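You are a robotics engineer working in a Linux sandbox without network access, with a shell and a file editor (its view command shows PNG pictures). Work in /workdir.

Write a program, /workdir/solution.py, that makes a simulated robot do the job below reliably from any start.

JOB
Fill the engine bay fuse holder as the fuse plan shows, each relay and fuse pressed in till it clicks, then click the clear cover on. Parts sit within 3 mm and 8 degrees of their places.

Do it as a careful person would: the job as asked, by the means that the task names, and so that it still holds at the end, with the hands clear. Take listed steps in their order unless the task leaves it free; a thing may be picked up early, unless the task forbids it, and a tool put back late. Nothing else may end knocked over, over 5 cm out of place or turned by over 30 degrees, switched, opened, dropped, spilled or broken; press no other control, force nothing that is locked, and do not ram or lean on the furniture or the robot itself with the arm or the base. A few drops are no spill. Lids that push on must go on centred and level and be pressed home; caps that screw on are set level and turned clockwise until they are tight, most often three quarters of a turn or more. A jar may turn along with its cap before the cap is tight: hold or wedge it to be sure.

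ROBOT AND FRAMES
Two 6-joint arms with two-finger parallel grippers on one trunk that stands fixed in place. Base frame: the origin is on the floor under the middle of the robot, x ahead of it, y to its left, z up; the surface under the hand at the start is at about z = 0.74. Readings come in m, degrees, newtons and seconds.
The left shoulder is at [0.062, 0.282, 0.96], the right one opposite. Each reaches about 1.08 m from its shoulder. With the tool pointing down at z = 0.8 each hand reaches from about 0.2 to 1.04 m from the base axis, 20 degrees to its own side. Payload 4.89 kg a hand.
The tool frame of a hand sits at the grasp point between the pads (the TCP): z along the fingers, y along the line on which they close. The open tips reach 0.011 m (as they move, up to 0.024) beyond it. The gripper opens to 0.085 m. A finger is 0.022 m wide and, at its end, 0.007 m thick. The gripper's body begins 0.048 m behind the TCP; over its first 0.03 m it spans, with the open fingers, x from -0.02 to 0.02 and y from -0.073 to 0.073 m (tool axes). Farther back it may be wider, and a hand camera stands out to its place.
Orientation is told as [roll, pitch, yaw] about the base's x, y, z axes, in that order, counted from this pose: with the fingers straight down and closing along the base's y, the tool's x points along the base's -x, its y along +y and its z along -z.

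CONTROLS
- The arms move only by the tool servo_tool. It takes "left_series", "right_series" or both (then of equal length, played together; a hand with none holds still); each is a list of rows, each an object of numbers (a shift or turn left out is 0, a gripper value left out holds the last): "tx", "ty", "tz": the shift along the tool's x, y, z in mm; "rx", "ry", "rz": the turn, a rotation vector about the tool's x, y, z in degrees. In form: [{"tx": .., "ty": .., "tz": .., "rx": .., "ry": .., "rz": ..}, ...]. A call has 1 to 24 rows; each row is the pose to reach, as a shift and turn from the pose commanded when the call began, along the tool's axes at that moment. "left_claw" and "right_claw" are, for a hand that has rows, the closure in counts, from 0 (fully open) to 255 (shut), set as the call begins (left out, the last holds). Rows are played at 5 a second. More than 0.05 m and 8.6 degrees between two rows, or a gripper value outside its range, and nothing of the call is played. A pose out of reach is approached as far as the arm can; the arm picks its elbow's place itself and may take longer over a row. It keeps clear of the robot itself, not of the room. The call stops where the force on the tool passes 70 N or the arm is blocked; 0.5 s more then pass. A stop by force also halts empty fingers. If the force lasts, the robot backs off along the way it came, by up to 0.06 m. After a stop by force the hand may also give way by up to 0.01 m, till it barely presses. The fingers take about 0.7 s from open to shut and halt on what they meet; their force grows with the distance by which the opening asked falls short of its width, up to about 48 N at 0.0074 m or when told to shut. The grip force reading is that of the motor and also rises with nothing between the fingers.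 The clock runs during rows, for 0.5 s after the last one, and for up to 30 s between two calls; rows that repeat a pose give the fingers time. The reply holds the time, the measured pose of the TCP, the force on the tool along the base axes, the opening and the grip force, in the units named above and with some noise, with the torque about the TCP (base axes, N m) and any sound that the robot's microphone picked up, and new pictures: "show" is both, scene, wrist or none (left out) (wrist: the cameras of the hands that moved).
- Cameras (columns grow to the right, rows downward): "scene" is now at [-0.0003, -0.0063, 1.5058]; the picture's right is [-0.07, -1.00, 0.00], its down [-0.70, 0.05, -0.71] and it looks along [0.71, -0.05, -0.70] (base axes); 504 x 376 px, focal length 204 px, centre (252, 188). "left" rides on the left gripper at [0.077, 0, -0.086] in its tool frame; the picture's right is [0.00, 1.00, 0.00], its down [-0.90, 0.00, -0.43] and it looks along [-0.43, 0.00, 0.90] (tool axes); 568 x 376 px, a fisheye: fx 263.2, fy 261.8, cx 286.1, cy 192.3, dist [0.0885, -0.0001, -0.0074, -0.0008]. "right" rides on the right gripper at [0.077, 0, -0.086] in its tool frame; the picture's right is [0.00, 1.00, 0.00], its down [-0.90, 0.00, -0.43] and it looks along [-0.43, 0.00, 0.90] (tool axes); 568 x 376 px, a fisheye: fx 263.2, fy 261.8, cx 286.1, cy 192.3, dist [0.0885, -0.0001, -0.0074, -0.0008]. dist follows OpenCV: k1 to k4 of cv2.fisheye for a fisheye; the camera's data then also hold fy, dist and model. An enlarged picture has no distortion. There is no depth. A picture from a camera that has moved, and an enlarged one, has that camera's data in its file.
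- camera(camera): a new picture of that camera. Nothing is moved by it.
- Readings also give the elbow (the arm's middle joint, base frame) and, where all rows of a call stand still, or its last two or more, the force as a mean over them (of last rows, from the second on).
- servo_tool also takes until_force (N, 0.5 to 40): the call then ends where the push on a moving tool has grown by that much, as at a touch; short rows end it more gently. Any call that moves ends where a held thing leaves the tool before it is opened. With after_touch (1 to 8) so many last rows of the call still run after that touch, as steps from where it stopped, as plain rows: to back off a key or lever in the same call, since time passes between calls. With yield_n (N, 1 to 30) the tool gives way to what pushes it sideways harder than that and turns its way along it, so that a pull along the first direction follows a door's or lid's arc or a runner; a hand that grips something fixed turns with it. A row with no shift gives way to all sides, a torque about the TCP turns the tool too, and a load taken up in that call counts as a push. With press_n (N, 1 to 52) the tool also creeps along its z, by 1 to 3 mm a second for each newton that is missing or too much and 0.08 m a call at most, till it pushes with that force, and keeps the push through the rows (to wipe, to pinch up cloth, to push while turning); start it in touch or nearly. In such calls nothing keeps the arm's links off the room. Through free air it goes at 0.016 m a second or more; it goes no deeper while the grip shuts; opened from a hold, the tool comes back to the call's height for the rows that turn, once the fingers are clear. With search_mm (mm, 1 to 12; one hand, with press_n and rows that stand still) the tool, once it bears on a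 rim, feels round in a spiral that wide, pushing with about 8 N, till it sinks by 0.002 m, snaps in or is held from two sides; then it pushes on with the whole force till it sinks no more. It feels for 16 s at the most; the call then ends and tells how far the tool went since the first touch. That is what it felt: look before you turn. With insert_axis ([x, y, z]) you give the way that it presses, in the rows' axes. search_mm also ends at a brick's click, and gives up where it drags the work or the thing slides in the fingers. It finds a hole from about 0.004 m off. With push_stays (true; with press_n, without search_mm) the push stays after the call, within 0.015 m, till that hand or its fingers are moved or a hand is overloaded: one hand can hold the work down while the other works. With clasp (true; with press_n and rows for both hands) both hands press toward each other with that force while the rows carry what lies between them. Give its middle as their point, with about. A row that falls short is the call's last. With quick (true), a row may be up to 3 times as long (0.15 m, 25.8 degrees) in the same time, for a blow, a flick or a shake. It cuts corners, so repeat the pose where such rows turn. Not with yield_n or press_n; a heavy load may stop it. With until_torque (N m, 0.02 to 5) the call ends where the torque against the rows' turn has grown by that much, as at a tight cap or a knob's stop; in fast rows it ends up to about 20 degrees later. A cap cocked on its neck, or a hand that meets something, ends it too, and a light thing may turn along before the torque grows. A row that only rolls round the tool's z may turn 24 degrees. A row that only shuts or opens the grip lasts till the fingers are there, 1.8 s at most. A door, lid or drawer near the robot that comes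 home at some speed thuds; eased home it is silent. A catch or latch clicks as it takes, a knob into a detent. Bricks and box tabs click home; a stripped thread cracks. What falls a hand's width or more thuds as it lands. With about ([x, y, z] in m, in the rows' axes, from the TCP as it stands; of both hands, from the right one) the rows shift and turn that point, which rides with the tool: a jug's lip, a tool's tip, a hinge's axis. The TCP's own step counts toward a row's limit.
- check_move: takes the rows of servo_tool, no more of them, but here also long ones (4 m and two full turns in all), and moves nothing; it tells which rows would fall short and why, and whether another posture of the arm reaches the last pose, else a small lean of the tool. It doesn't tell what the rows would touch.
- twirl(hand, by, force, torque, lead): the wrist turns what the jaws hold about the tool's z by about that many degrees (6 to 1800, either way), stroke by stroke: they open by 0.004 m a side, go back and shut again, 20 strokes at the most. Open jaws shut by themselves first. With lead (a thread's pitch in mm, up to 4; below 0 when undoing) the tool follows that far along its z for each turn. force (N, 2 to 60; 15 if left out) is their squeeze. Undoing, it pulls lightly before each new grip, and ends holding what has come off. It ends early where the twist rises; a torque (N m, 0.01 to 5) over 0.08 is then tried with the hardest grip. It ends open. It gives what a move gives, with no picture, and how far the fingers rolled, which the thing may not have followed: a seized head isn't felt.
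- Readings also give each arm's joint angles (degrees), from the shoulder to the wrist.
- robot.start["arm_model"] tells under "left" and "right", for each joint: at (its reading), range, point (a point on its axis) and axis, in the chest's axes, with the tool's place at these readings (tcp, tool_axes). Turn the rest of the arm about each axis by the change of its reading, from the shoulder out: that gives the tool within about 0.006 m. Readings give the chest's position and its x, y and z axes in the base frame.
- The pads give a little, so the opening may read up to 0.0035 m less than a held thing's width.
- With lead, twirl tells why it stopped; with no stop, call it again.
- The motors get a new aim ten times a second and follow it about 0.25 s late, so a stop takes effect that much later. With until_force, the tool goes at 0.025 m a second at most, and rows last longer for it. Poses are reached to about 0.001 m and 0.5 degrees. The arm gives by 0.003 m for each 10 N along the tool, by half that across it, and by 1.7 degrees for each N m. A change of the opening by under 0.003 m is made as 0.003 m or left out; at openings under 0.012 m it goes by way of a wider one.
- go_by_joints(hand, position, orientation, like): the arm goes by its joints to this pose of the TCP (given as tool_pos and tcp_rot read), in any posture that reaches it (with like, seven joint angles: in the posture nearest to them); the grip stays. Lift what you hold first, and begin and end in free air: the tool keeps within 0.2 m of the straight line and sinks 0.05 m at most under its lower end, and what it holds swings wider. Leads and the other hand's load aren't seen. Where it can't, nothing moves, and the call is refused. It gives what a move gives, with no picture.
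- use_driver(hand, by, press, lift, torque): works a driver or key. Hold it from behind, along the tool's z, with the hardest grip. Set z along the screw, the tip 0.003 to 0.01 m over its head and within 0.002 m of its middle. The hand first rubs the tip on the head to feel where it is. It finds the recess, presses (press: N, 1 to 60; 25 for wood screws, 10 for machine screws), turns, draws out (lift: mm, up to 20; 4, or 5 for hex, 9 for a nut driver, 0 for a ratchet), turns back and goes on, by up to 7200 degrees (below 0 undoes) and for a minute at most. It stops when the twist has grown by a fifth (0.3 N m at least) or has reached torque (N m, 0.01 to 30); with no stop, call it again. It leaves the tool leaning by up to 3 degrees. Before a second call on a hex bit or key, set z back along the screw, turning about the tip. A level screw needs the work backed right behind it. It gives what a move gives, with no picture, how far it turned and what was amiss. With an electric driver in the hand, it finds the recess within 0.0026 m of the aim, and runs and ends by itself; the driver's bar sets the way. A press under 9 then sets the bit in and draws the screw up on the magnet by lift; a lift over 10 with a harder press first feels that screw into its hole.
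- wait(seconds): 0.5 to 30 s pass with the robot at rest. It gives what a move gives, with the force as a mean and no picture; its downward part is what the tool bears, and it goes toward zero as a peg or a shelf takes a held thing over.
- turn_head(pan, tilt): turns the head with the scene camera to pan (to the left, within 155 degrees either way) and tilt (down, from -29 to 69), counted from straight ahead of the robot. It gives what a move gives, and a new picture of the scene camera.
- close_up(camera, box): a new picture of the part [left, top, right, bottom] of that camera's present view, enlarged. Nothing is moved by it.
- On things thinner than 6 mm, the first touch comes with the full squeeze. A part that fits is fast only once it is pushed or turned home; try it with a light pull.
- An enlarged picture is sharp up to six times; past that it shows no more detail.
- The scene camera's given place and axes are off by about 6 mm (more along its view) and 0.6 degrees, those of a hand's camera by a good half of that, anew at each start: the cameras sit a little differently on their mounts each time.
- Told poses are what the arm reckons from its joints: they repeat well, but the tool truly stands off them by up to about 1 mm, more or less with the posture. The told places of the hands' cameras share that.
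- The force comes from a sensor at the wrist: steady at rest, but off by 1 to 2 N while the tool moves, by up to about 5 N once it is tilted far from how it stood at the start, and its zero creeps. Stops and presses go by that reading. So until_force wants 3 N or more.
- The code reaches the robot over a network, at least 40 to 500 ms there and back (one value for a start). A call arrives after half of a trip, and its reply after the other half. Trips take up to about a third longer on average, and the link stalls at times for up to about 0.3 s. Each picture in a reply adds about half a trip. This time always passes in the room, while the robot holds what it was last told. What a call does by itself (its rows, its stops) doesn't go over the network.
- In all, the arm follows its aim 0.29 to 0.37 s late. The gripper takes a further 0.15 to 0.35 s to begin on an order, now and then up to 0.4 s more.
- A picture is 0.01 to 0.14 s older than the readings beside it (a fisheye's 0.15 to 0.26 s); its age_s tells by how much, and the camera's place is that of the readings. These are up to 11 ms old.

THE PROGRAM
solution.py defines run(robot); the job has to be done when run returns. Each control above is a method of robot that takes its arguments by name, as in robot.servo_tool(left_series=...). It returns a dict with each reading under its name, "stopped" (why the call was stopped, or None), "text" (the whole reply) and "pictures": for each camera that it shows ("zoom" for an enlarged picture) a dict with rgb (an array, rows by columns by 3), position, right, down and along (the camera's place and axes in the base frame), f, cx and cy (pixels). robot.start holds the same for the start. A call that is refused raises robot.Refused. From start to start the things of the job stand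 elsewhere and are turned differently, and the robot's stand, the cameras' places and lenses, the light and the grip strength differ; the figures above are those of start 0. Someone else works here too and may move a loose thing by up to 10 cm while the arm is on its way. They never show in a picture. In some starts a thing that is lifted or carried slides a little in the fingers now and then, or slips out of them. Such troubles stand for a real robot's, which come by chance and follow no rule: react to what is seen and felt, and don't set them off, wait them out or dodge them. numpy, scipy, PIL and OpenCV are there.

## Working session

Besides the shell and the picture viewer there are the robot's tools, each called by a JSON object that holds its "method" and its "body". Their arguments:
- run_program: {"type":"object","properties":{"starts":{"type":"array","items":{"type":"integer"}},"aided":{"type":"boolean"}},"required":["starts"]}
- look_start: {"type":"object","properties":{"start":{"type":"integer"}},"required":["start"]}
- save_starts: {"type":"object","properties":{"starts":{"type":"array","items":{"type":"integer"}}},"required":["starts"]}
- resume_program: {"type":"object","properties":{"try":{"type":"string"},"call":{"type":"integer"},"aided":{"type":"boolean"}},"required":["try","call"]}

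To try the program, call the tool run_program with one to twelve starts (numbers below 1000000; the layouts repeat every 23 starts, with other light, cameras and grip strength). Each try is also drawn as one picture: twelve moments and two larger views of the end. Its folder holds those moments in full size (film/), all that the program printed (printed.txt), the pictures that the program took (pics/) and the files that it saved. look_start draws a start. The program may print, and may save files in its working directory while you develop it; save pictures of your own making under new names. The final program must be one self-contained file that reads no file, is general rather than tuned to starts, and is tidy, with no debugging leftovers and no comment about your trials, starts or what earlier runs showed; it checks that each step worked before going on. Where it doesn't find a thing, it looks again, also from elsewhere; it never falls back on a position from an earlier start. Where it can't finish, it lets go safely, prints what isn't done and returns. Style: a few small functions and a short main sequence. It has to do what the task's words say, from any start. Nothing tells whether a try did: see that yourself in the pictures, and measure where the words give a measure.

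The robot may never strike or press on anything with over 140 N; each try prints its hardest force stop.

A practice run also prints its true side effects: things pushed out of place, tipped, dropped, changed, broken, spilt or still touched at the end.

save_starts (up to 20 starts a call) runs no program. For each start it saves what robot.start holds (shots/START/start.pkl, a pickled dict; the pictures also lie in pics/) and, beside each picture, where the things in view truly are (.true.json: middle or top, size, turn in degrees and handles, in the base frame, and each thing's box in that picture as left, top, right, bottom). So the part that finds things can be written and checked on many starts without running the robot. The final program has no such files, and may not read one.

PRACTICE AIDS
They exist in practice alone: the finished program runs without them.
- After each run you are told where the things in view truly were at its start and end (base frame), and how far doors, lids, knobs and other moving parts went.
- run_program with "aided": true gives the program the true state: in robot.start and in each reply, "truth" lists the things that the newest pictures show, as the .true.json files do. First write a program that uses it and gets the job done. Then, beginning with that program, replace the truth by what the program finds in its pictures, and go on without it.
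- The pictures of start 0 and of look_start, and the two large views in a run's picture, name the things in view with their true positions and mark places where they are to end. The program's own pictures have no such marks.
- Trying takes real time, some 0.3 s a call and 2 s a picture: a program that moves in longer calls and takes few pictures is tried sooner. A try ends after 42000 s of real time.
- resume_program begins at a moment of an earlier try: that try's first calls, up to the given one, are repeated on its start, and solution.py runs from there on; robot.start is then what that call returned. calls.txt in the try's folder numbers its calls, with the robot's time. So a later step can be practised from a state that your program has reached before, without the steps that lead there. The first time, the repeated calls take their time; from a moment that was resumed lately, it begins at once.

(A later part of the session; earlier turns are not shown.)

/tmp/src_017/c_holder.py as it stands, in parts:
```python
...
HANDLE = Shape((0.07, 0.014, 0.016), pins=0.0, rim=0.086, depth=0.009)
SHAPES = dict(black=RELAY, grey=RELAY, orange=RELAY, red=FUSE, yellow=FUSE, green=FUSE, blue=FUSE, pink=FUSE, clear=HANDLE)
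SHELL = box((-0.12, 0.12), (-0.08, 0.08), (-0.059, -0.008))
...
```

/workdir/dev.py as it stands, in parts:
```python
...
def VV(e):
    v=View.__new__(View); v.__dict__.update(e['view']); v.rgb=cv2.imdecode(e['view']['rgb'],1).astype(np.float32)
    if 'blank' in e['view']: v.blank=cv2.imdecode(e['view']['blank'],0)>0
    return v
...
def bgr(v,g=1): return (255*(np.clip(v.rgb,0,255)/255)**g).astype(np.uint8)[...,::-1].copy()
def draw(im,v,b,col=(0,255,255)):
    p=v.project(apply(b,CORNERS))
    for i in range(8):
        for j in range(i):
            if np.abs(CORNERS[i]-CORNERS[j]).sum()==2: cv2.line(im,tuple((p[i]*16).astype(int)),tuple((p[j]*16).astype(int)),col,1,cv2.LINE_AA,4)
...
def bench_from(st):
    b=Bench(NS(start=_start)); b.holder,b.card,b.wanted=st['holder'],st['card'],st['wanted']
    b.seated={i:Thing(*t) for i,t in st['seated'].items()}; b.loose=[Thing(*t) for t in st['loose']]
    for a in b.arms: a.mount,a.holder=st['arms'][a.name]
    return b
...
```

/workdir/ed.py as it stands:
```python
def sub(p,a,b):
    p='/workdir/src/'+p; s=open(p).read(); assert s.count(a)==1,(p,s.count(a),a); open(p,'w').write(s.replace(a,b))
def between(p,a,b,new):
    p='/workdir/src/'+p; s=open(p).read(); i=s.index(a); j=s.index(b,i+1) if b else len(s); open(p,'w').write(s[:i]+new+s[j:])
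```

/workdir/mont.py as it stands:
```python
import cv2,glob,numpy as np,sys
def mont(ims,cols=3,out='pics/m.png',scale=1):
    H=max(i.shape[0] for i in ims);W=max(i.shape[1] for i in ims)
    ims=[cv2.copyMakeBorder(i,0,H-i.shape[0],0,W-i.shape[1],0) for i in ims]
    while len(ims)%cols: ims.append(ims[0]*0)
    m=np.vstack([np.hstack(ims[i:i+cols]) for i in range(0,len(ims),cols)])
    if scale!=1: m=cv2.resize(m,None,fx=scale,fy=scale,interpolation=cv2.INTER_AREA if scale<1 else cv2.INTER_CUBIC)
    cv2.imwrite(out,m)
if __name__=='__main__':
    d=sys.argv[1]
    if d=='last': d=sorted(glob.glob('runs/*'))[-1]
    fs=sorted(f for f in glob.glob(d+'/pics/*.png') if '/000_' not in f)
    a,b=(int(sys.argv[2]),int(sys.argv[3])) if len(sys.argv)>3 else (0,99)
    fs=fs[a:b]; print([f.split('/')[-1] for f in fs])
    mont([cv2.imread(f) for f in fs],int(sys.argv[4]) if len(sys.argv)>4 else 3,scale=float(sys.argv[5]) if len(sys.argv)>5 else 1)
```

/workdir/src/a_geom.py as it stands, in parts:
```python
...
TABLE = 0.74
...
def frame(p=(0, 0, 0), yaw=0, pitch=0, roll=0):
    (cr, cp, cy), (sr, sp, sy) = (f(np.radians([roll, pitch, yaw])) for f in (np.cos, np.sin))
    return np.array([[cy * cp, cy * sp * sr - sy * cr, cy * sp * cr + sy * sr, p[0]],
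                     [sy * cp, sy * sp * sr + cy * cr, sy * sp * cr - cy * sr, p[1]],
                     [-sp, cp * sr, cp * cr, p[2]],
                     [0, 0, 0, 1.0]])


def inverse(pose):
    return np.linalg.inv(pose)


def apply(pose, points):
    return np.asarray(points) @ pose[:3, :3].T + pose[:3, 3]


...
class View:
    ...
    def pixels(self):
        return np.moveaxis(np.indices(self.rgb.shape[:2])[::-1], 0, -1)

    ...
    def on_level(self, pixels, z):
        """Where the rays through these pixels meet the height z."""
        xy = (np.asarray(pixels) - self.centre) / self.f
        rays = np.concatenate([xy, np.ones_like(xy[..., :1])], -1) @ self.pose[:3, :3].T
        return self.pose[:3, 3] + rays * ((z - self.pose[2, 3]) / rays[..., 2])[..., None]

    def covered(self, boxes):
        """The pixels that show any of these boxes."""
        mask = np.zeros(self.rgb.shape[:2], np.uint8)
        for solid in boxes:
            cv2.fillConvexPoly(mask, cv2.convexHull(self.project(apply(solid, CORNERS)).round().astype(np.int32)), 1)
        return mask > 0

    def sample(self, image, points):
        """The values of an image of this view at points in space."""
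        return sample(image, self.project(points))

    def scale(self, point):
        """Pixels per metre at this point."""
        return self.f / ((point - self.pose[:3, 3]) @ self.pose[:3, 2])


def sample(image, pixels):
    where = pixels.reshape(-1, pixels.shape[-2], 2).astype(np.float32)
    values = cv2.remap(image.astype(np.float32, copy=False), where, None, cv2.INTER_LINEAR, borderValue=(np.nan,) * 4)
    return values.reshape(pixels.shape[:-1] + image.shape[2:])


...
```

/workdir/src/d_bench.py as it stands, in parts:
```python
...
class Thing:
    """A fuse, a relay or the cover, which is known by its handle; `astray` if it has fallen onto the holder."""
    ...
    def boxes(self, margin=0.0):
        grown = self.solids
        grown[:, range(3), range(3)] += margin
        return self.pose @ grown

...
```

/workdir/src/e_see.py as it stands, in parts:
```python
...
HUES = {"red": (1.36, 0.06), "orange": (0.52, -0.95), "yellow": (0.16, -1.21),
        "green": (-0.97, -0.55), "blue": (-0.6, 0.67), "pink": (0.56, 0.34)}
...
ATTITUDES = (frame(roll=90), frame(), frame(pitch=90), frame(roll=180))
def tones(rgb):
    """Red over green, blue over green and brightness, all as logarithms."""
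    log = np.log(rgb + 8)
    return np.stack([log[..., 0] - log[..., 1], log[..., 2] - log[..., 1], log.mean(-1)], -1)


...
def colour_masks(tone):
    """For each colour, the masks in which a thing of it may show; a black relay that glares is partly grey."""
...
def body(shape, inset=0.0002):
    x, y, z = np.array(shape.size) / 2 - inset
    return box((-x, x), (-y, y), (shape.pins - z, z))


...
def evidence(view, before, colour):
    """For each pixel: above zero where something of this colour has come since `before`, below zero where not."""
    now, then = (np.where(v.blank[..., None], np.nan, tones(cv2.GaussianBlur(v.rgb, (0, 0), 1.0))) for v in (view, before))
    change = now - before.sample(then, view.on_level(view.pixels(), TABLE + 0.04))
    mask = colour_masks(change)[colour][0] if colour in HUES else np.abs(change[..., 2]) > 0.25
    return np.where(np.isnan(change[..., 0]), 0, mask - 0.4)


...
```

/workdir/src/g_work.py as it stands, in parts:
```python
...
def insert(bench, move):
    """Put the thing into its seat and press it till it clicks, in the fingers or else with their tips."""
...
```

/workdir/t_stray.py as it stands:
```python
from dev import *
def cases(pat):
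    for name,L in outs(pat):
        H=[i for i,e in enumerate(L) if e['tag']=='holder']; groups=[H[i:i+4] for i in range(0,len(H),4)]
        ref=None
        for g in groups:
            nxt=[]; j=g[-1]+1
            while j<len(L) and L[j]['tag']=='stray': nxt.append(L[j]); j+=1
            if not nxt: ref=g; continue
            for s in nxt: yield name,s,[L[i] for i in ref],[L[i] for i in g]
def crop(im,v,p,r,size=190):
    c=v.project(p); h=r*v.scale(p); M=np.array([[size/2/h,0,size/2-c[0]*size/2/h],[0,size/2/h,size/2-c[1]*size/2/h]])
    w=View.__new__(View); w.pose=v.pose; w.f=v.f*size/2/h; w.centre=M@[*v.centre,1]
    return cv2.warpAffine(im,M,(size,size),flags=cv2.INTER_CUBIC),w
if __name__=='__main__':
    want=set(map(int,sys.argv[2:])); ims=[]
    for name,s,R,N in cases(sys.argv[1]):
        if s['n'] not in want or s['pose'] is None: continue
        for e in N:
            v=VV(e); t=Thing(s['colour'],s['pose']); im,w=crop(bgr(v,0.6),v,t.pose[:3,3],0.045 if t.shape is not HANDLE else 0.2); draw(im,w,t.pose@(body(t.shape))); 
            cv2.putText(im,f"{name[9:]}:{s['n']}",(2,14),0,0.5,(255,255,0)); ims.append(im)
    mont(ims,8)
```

View /workdir/pics/m.png

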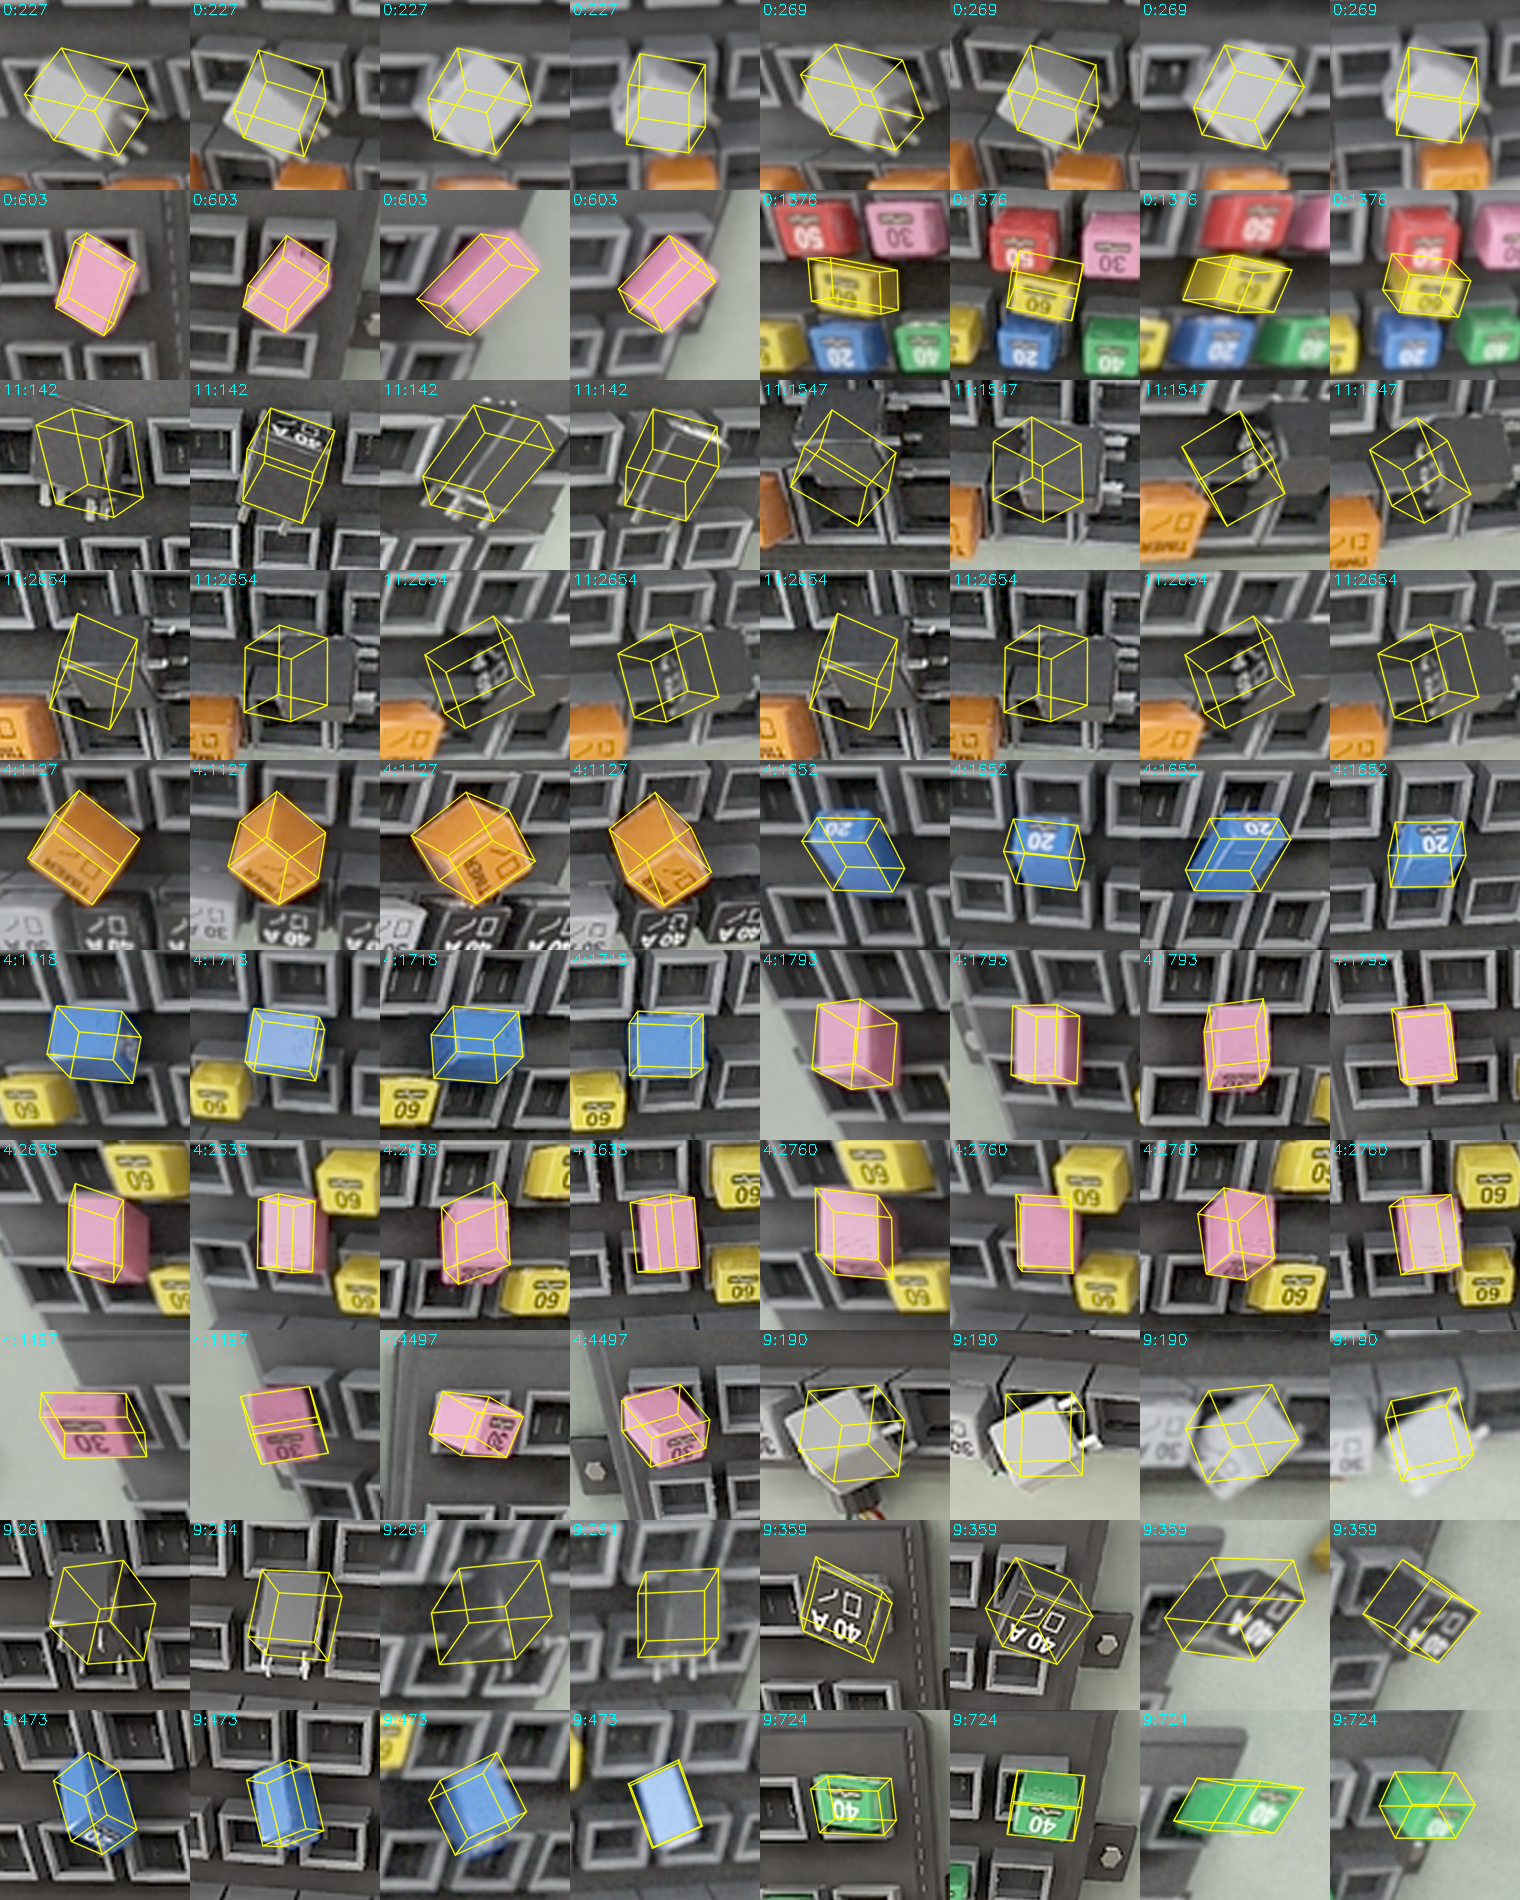

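```bash
cd /workdir && cat > /tmp/a.py <<'E'
import sys; sys.path.insert(0,'/workdir')
from t_stray import *
ims=[]; want={('0',227),('0',331),('11',142),('11',241),('9',264),('9',359),('9',190),('4',559),('0',470),('4',179)}
for name,s,R,N in cases('018_*'):
    if (name[9:],s['n']) not in want: continue
    h=N[0]['state']['holder']; st=N[0]['state']
    T=[o for o in N[-1]['truth'] if s['colour'] in o['name'] and 'relay' in o['name'] and not any(np.linalg.norm(p[:3,3]-o['centre'])<0.008 for c,p in st['loose']+list(st['seated'].values()))]
    p=np.array(T[0]['centre']) if T else s['pose'][:3,3]; print(name,s['n'],s['colour'],[(apply(inverse(h),o['centre'])*1000).round() for o in T])
    for e,r in list(zip(N,R))[1:3]:
        v,b=VV(e),VV(r); now,then=(tones(cv2.GaussianBlur(x.rgb,(0,0),1.0)) for x in (v,b))
        ch=np.nan_to_num(now-b.sample(then,v.on_level(v.pixels(),TABLE+0.04)))[...,2]
        c=np.stack([np.clip(-ch,0,1),np.clip(np.abs(ch)-0.6,0,1),np.clip(ch,0,1)],-1)*255
        for im in (bgr(v,0.6),c.astype(np.uint8)):
            im,w=crop(im,v,p,0.05); cv2.putText(im,f"{name[9:]}:{s['n']}",(2,14),0,0.5,(255,255,0)); ims.append(im)
mont(ims,8)
E
python3 /tmp/a.py
```

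```text
018_start0 227 grey [array([  5., -26.,  59.])]
018_start0 331 black [array([-201.,  197.,   18.])]
018_start0 470 grey [array([-195.,  -49.,   14.])]
018_start11 142 black [array([-42.,  51.,  59.])]
018_start11 241 black [array([20., 36., 56.])]
018_start4 179 grey [array([-146.,   10.,   12.])]
018_start4 559 black [array([-181.,   64.,   12.])]
018_start9 190 grey [array([ 53., -15.,  63.])]
018_start9 264 black [array([-20.,  61.,  59.])]
018_start9 359 black [array([-45.,  96.,  66.])]
```

View /workdir/pics/m.png

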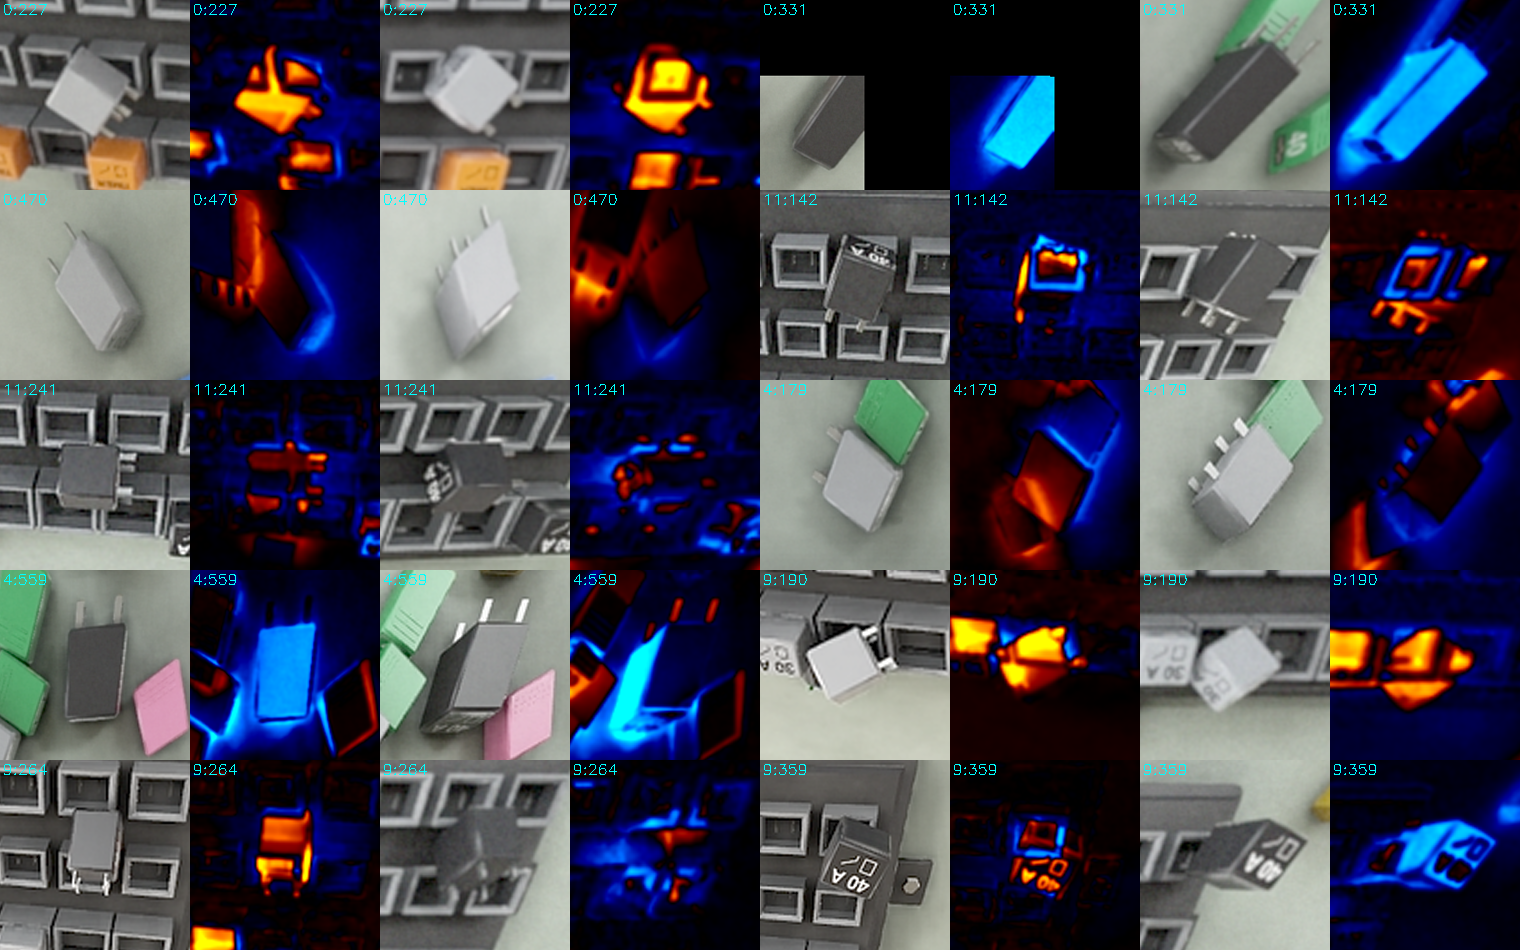

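```bash
cd /workdir && sed -n 132,143p runs/018_start9/calls.txt; cp solution.py /tmp/sol018.py; cat > solution.py <<'E'
def run(robot):
    print(robot.start['text'])
    for i in range(2):
        print(robot.wait(seconds=1)['right_finger_gap'])
    robot.camera(camera='right')
E
```

```text
132 346.5 s servo_tool
133 348.1 s servo_tool
134 352.5 s servo_tool
135 352.6 s close_up
136 357.7 s servo_tool
137 360.5 s servo_tool
138 362.3 s servo_tool
139 363.9 s servo_tool
140 369.3 s servo_tool
141 375.3 s servo_tool
142 375.4 s close_up
143 379.6 s servo_tool
```

{"method": "resume_program", "body": {"try": "018_start9", "call": 138, "aided": true}}

```text
start 9: the program ran to its end; ended at 366 s after 3 calls; force stops 0; side effects: none; picture: runs/019_start9/film.png
truly, at the start (base frame, m): black cube relay middle [0.766, -0.293, 0.752], turned -20.0 degrees; black cube relay middle [0.745, -0.079, 0.752], turned 142.0 degrees; grey cube relay middle [0.714, -0.143, 0.752], turned -94.0 degrees; orange cube relay middle [0.8, -0.359, 0.752], turned -76.0 degrees; grey cube relay middle [0.644, -0.117, 0.752], turned 1.0 degrees; orange cube relay middle [0.678, -0.227, 0.752], turned 110.0 degrees; red cartridge fuse middle [0.728, 0.339, 0.748], turned -27.0 degrees; green cartridge fuse middle [0.826, 0.297, 0.748], turned 20.0 degrees; blue cartridge fuse middle [0.729, 0.042, 0.748], turned 123.0 degrees; yellow cartridge fuse middle [1.005, 0.144, 0.748], turned -119.0 degrees; pink cartridge fuse middle [0.898, 0.435, 0.748], turned 137.0 degrees; blue cartridge fuse middle [0.67, -0.057, 0.748], turned -14.0 degrees; green cartridge fuse middle [0.646, 0.209, 0.748], turned -80.0 degrees; pink cartridge fuse middle [0.934,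 0.377, 0.748], turned -157.0 degrees; red cartridge fuse middle [0.815, 0.2, 0.748], turned 56.0 degrees; yellow cartridge fuse middle [0.774, 0.257, 0.748], turned 74.0 degrees
truly, at the end (base frame, m): black cube relay middle [0.766, -0.293, 0.752], turned -20.0 degrees; black cube relay middle [0.645, 0.032, 0.752], turned 80.0 degrees; grey cube relay middle [0.635, -0.133, 0.752], turned -95.0 degrees; orange cube relay middle [0.8, -0.359, 0.752], turned -76.0 degrees; grey cube relay middle [0.912, -0.125, 0.792], turned -90.0 degrees; orange cube relay middle [0.678, -0.227, 0.752], turned 110.0 degrees; red cartridge fuse middle [0.728, 0.339, 0.748], turned -27.0 degrees; green cartridge fuse middle [0.826, 0.297, 0.748], turned 20.0 degrees; blue cartridge fuse middle [0.729, 0.042, 0.748], turned 123.0 degrees; yellow cartridge fuse middle [0.786, 0.131, 0.754], turned -30.0 degrees; pink cartridge fuse middle [0.898, 0.435, 0.748], turned 137.0 degrees; blue cartridge fuse middle [0.67, -0.057, 0.748], turned -14.0 degrees; green cartridge fuse middle [0.646, 0.209, 0.748], turned -80.0 degrees; pink cartridge fuse middle [0.934, 0.377, 0.748], turned -157.0 degrees; red cartridge fuse middle [0.815, 0.2, 0.748], turned 56.0 degrees; yellow cartridge fuse middle [0.774, 0.257, 0.748], turned 74.0 degrees
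time_s: 362.3
left_tool_pos: [0.4496, 0.5497, 1.0201]
left_tcp_rot: [-0.3, 0.0, 0.1]
left_force: [-0.4, 0.2, 1.1]
left_mean force: [-0.32, 0.14, 1.05]
left_moment: [-0.04, -0.04, -0.01]
left_finger_gap: 0.038
left_finger_force: 0.0
left_joint angles: [-37.6, -11.7, 0.0, 118.5, 106.6, 89.8, -37.5]
left_elbow: [-0.0039, 0.3621, 1.3759]
right_tool_pos: [0.6946, -0.1409, 0.7675]
right_tcp_rot: [-0.2, -45.1, -4.0]
right_force: [-0.2, 0.2, 0.7]
right_mean force: [-0.06, 0.27, 0.69]
right_moment: [0.02, 0.03, -0.09]
right_finger_gap: 0.0239
right_finger_force: 0.0
right_joint angles: [18.0, 49.1, 0.0, 110.5, 202.5, 105.5, 15.9]
right_elbow: [0.364, -0.3141, 1.2379]
right joints allow a turn about the tool's z of: [160.0, -190.0]
chest position: [-0.0001, 0.0001, 0.96]
chest axes: [[1.0, 0.0, 0.0], [0.0, 1.0, 0.0], [0.0, 0.0, 1.0]]
head pan, tilt: [0.1, 35.9]
0.0239
0.0239
```

```bash
cd /workdir && cp /tmp/sol018.py solution.py && cat > /tmp/a.py <<'E'
import sys; sys.path.insert(0,'/workdir')
from t_stray import *
ims=[]
for name,s,R,N in cases('018_start0'):
    if s['colour']!='clear' or s['n'] not in (1746,) : continue
    for row in range(3):
      for e,r in list(zip(N,R)):
        v,b=VV(e),VV(r); now,then=(tones(cv2.GaussianBlur(x.rgb,(0,0),1.0)) for x in (v,b))
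        ch=np.nan_to_num(now-b.sample(then,v.on_level(v.pixels(),TABLE+0.04)))[...,2]*2
        c=np.stack([np.clip(-ch,0,1),np.clip(np.abs(ch)-0.6,0,1),np.clip(ch,0,1)],-1)*255
        im=[bgr(v,0.7),c.astype(np.uint8),bgr(b,0.7)][row]
        if row==0:
            for bx in Thing('clear',s['pose']).boxes(): draw(im,v,bx)
        ims.append(cv2.resize(im,(480,480)))
mont(ims,4)
E
python3 /tmp/a.py
```

```text
(no output)
```

View /workdir/pics/m.png

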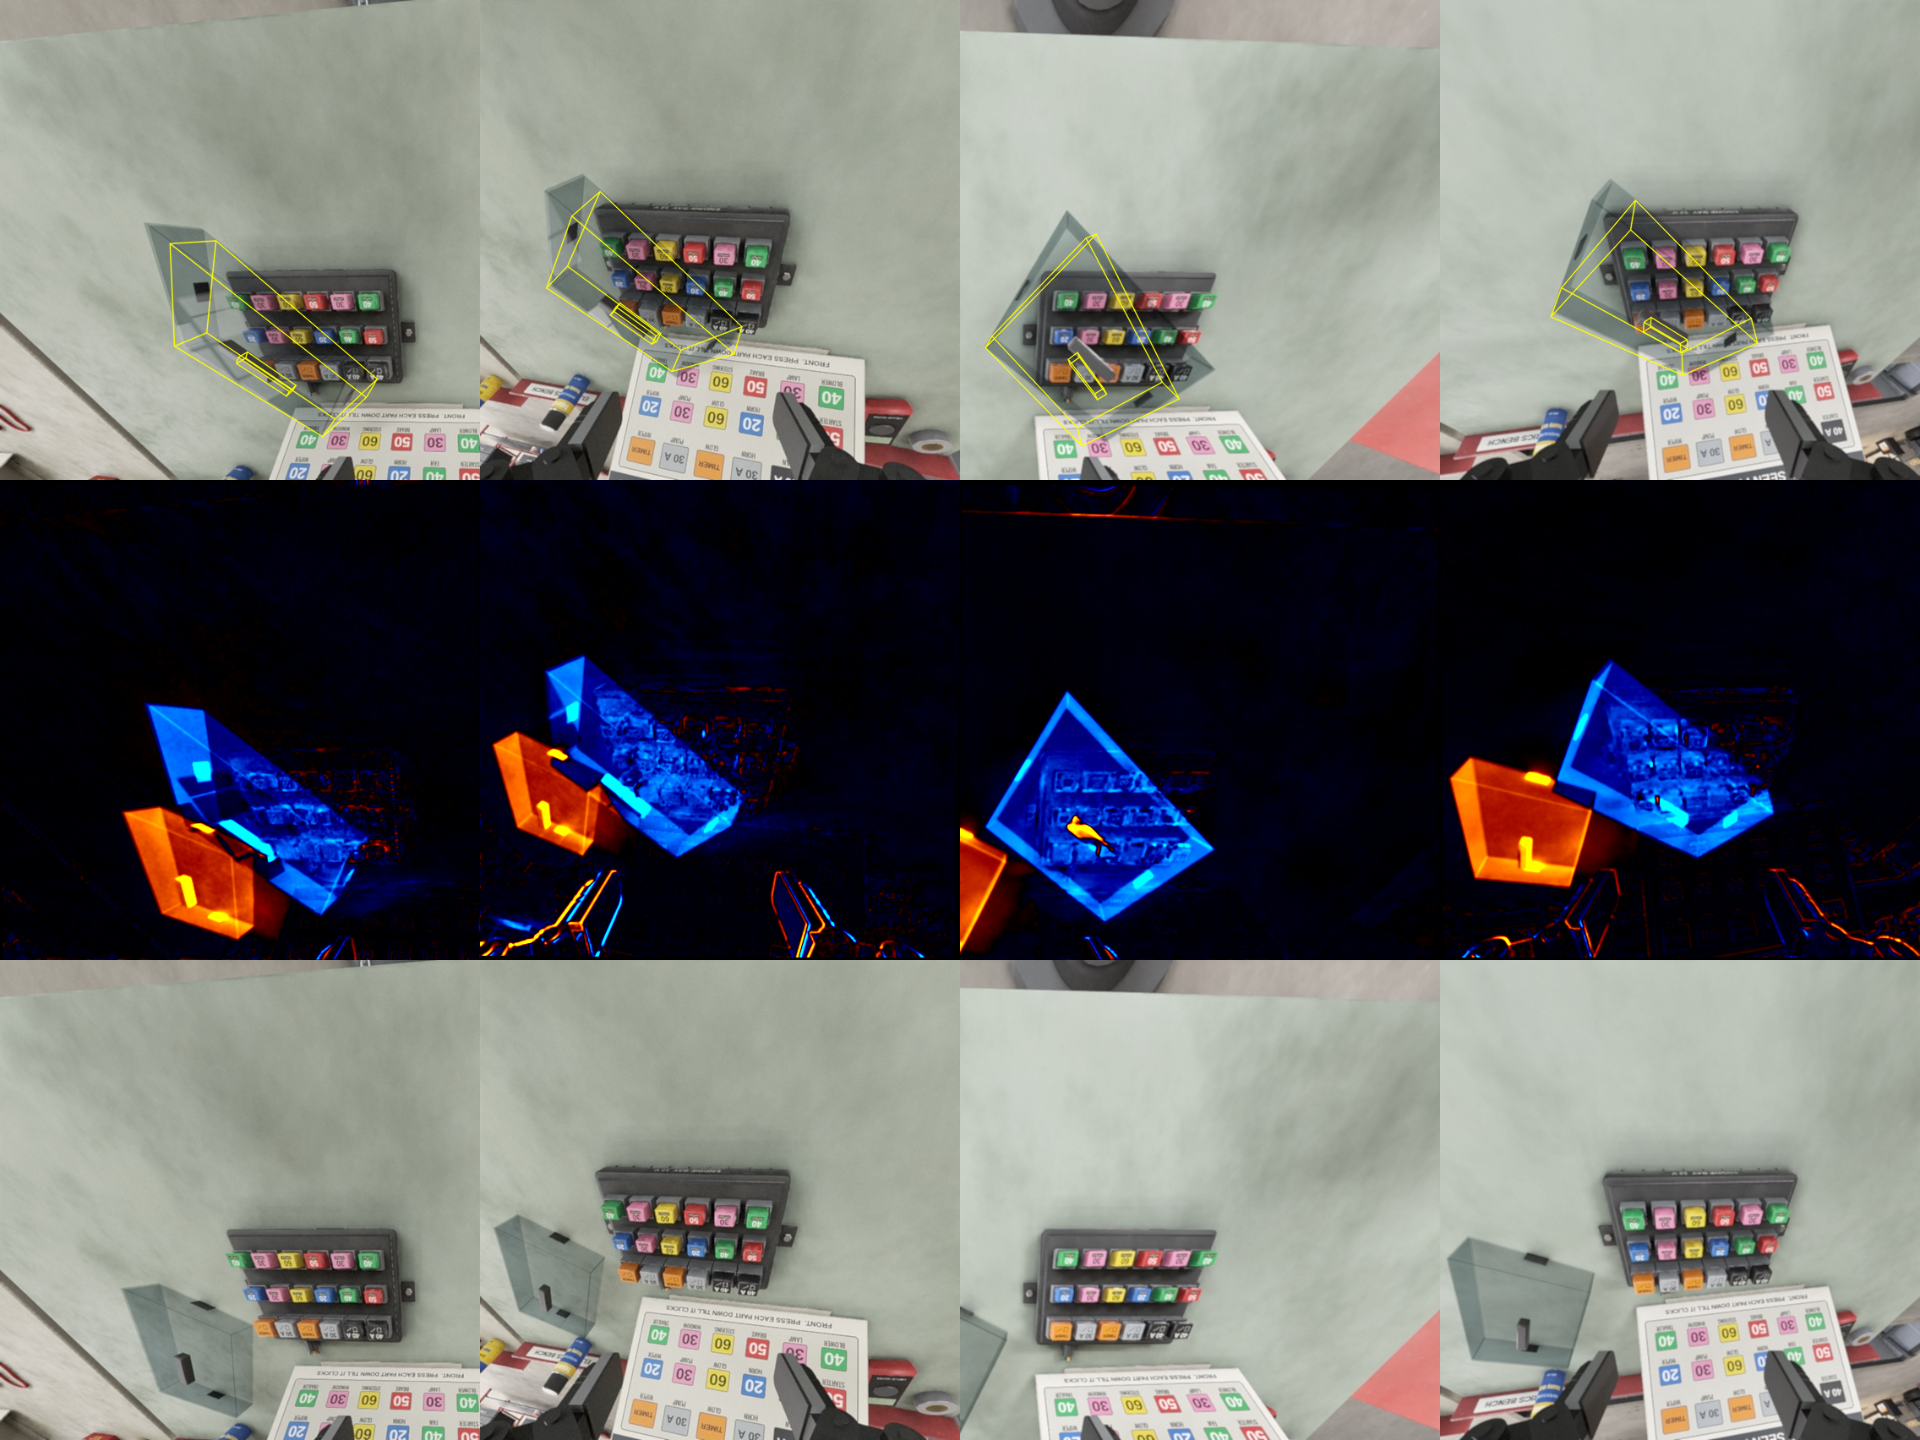

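```bash
cd /workdir && cat > /tmp/e4.py <<'E'
import sys; sys.path.insert(0,'/workdir')
from ed import *
between('e_see.py','def evidence','def read_plan','''def evidence(view, before, colour):
    """For each pixel: above zero where something of this colour has come since `before`, below zero where not."""
    now, then = (tones(cv2.GaussianBlur(v.rgb, (0, 0), 1.0)) for v in (view, before))
    ground = view.on_level(view.pixels(), TABLE + 0.04)
    change = np.nan_to_num(now - before.sample(then, ground))
    known = ~view.blank & (before.sample(before.blank, ground) == 0)
    change -= np.median(change[known], 0)
    brighter = change[..., 2]
    if colour in HUES:
        mask = colour_masks(change)[colour][0]
    elif colour == "black":
        sharp = np.abs(brighter - cv2.GaussianBlur(brighter, (0, 0), SIGMA * view.scale(ground[0, 0] * 0 + view.on_level(view.centre, TABLE)))) > LIMIT
        mask = sharp | (brighter > 0.25)
    else:
        mask = brighter > 0.25 if colour == "grey" else brighter < -0.08
    return known * (mask - BIAS[colour == "black"])
SIGMA,LIMIT,BIAS=0.004,0.15,[0.3,0.2]

def find_stray(bench, views, colour):
    """The thing of this colour that has fallen on or against the holder, as the box that best fills what has changed."""
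    shape = SHAPES[colour]
    solid, span, tilt = (SHELL, 0.06, 30) if shape is HANDLE else (body(shape), 0.012, 60)
    maps = [evidence(view, before, colour) for view, before in zip(views, bench.reference)]
    grid = apply(bench.holder, np.mgrid[-0.09:0.09:46j, -0.14:0.14:71j, 0.04:0.088:13j].T)
    votes = sum(view.sample(cv2.GaussianBlur(m, (0, 0), 0.5 * span * view.scale(bench.holder[:3, 3])), grid) for view, m in zip(views, maps))
    middle = grid.reshape(-1, 3)[np.nan_to_num(votes, nan=-9).argmax()]

    def placed(v):
        return frame(middle + v[:3], *v[3:]) @ attitude @ frame(-solid[:3, 3])

    def misfit(v):
        return -sum(m[view.covered([placed(v) @ solid])].sum() for view, m in zip(views, maps))

    fits = []
    for attitude in [frame()] if shape is HANDLE else ATTITUDES[:3]:
        best = differential_evolution(misfit, [(-span, span)] * 3 + [(-90, 90), (-tilt, tilt), (-tilt, tilt)],
                                      popsize=10, maxiter=80, tol=0.003, polish=False, seed=0)
        fits.append((best.fun, placed(best.x)))
    least, pose = min(fits, key=lambda fit: fit[0])
    area = sum(view.covered([pose @ solid]).sum() for view in views)
    print('   fill',round(-least/area,2),end=' ')
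    return Thing(colour, pose, astray=True) if -least > 0.08 * area else None


''')
E
python3 /tmp/e4.py; cat > t_stray2.py <<'E'
from t_stray import *
import dev
def reblank(e):
    v=VV(e); st=e['state']
    v.blank=v.covered([b for c,p in st['loose'] for b in Thing(c,p).boxes(0.012)]+[b for c,p in st['seated'].values() for b in Thing(c,p).boxes(0.0015)]); return v
def solve(name,s,R,N):
    b=bench_from(N[0]['state']); b.reference=[reblank(r) for r in R]; V=[reblank(e) for e in N]; st=N[0]['state']
    T=[o for o in N[-1]['truth'] if s['colour'] in o['name'] and not any(np.linalg.norm(p[:3,3]-o['centre'])<0.008 for c,p in st['loose']+list(st['seated'].values()))]
    print(name,s['n'],s['colour'],end=''); t=dev.find_stray(b,V,s['colour'])
    loc=lambda p:(apply(inverse(b.holder),p)*1000).round()
    print(t and (loc((t.pose@body(t.shape))[:3,3]),t.pose[2,:3].round(1)),'true',[loc(o['centre']) for o in T],flush=True)
    return t,V
if __name__=='__main__':
    want={('0',227),('0',331),('11',142),('11',241),('11',1547),('9',264),('9',359),('9',190),('4',559),('0',470),('4',179),('0',1746),('0',1784),('0',1863),('0',1376),('9',724),('4',2638)}; ims=[]
    for c in cases('018_*'):
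        if (c[0][9:],c[1]['n']) not in want: continue
        t,V=solve(*c)
        if t:
          for v in V:
            im,w=crop(bgr(v,0.6),v,t.pose[:3,3],0.04 if t.shape is not HANDLE else 0.17)
            for b in [t.pose@body(t.shape)]+list(t.boxes()[1:]): draw(im,w,b)
            cv2.putText(im,f"{c[0][9:]}:{c[1]['n']}",(2,14),0,0.5,(255,255,0)); ims.append(im)
    mont(ims,8)
E
time python3 t_stray2.py
```

```text
018_start0 227 grey   fill 0.53 (array([  3., -29.,  61.]), array([0. , 1. , 0.1])) true [array([  5., -26.,  59.])]
018_start0 331 black   fill 0.1 (array([ -80., -138.,   28.]), array([-0.8,  0.4, -0.5])) true [array([-201.,  197.,   18.])]
018_start0 470 grey   fill 0.06 None true [array([-195.,  -49.,   14.])]
018_start0 1376 yellow   fill 0.36 (array([-25.,  23.,  48.]), array([-0.9,  0.3, -0.2])) true []
018_start0 1746 clear   fill 0.23 (array([-35., -52., 115.]), array([ 0.2, -0.5,  0.9])) true []
018_start0 1784 clear   fill 0.23 (array([-34., -51., 114.]), array([ 0.1, -0.5,  0.9])) true []
018_start0 1863 clear   fill 0.23 (array([-35., -51., 116.]), array([ 0.2, -0.5,  0.9])) true []
018_start11 142 black   fill 0.48 (array([-43.,  51.,  56.]), array([ 0.7,  0.7, -0.3])) true [array([-42.,  51.,  59.])]
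018_start11 241 black   fill 0.27 (array([18., 34., 56.]), array([-0.4,  0.9, -0. ])) true [array([20., 36., 56.])]
018_start11 1547 black   fill 0.27 (array([21., 33., 52.]), array([-0.4,  0.9, -0.2])) true [array([20., 36., 56.])]
018_start4 179 grey   fill 0.0 None true [array([-146.,   10.,   12.])]
018_start4 559 black   fill 0.02 None true [array([-181.,   64.,   12.])]
018_start4 2638 pink   fill 0.6 (array([-23., -51.,  57.]), array([-0.5, -0.6,  0.6])) true []
018_start9 190 grey   fill 0.38 (array([ 52., -18.,  65.]), array([-0.7, -0.6,  0.4])) true [array([ 53., -15.,  63.])]
018_start9 264 black   fill 0.43 (array([-23.,  62.,  60.]), array([0.8, 0.3, 0.5])) true [array([-20.,  61.,  59.])]
018_start9 359 black   fill 0.4 (array([-46.,  96.,  69.]), array([-0.1,  0.1,  1. ])) true [array([-45.,  96.,  66.])]
018_start9 724 green   fill 0.51 (array([-49.,  97.,  61.]), array([-1. ,  0.2,  0.1])) true []
real	1m53.541s
user	1m50.512s
sys	0m2.618s
```

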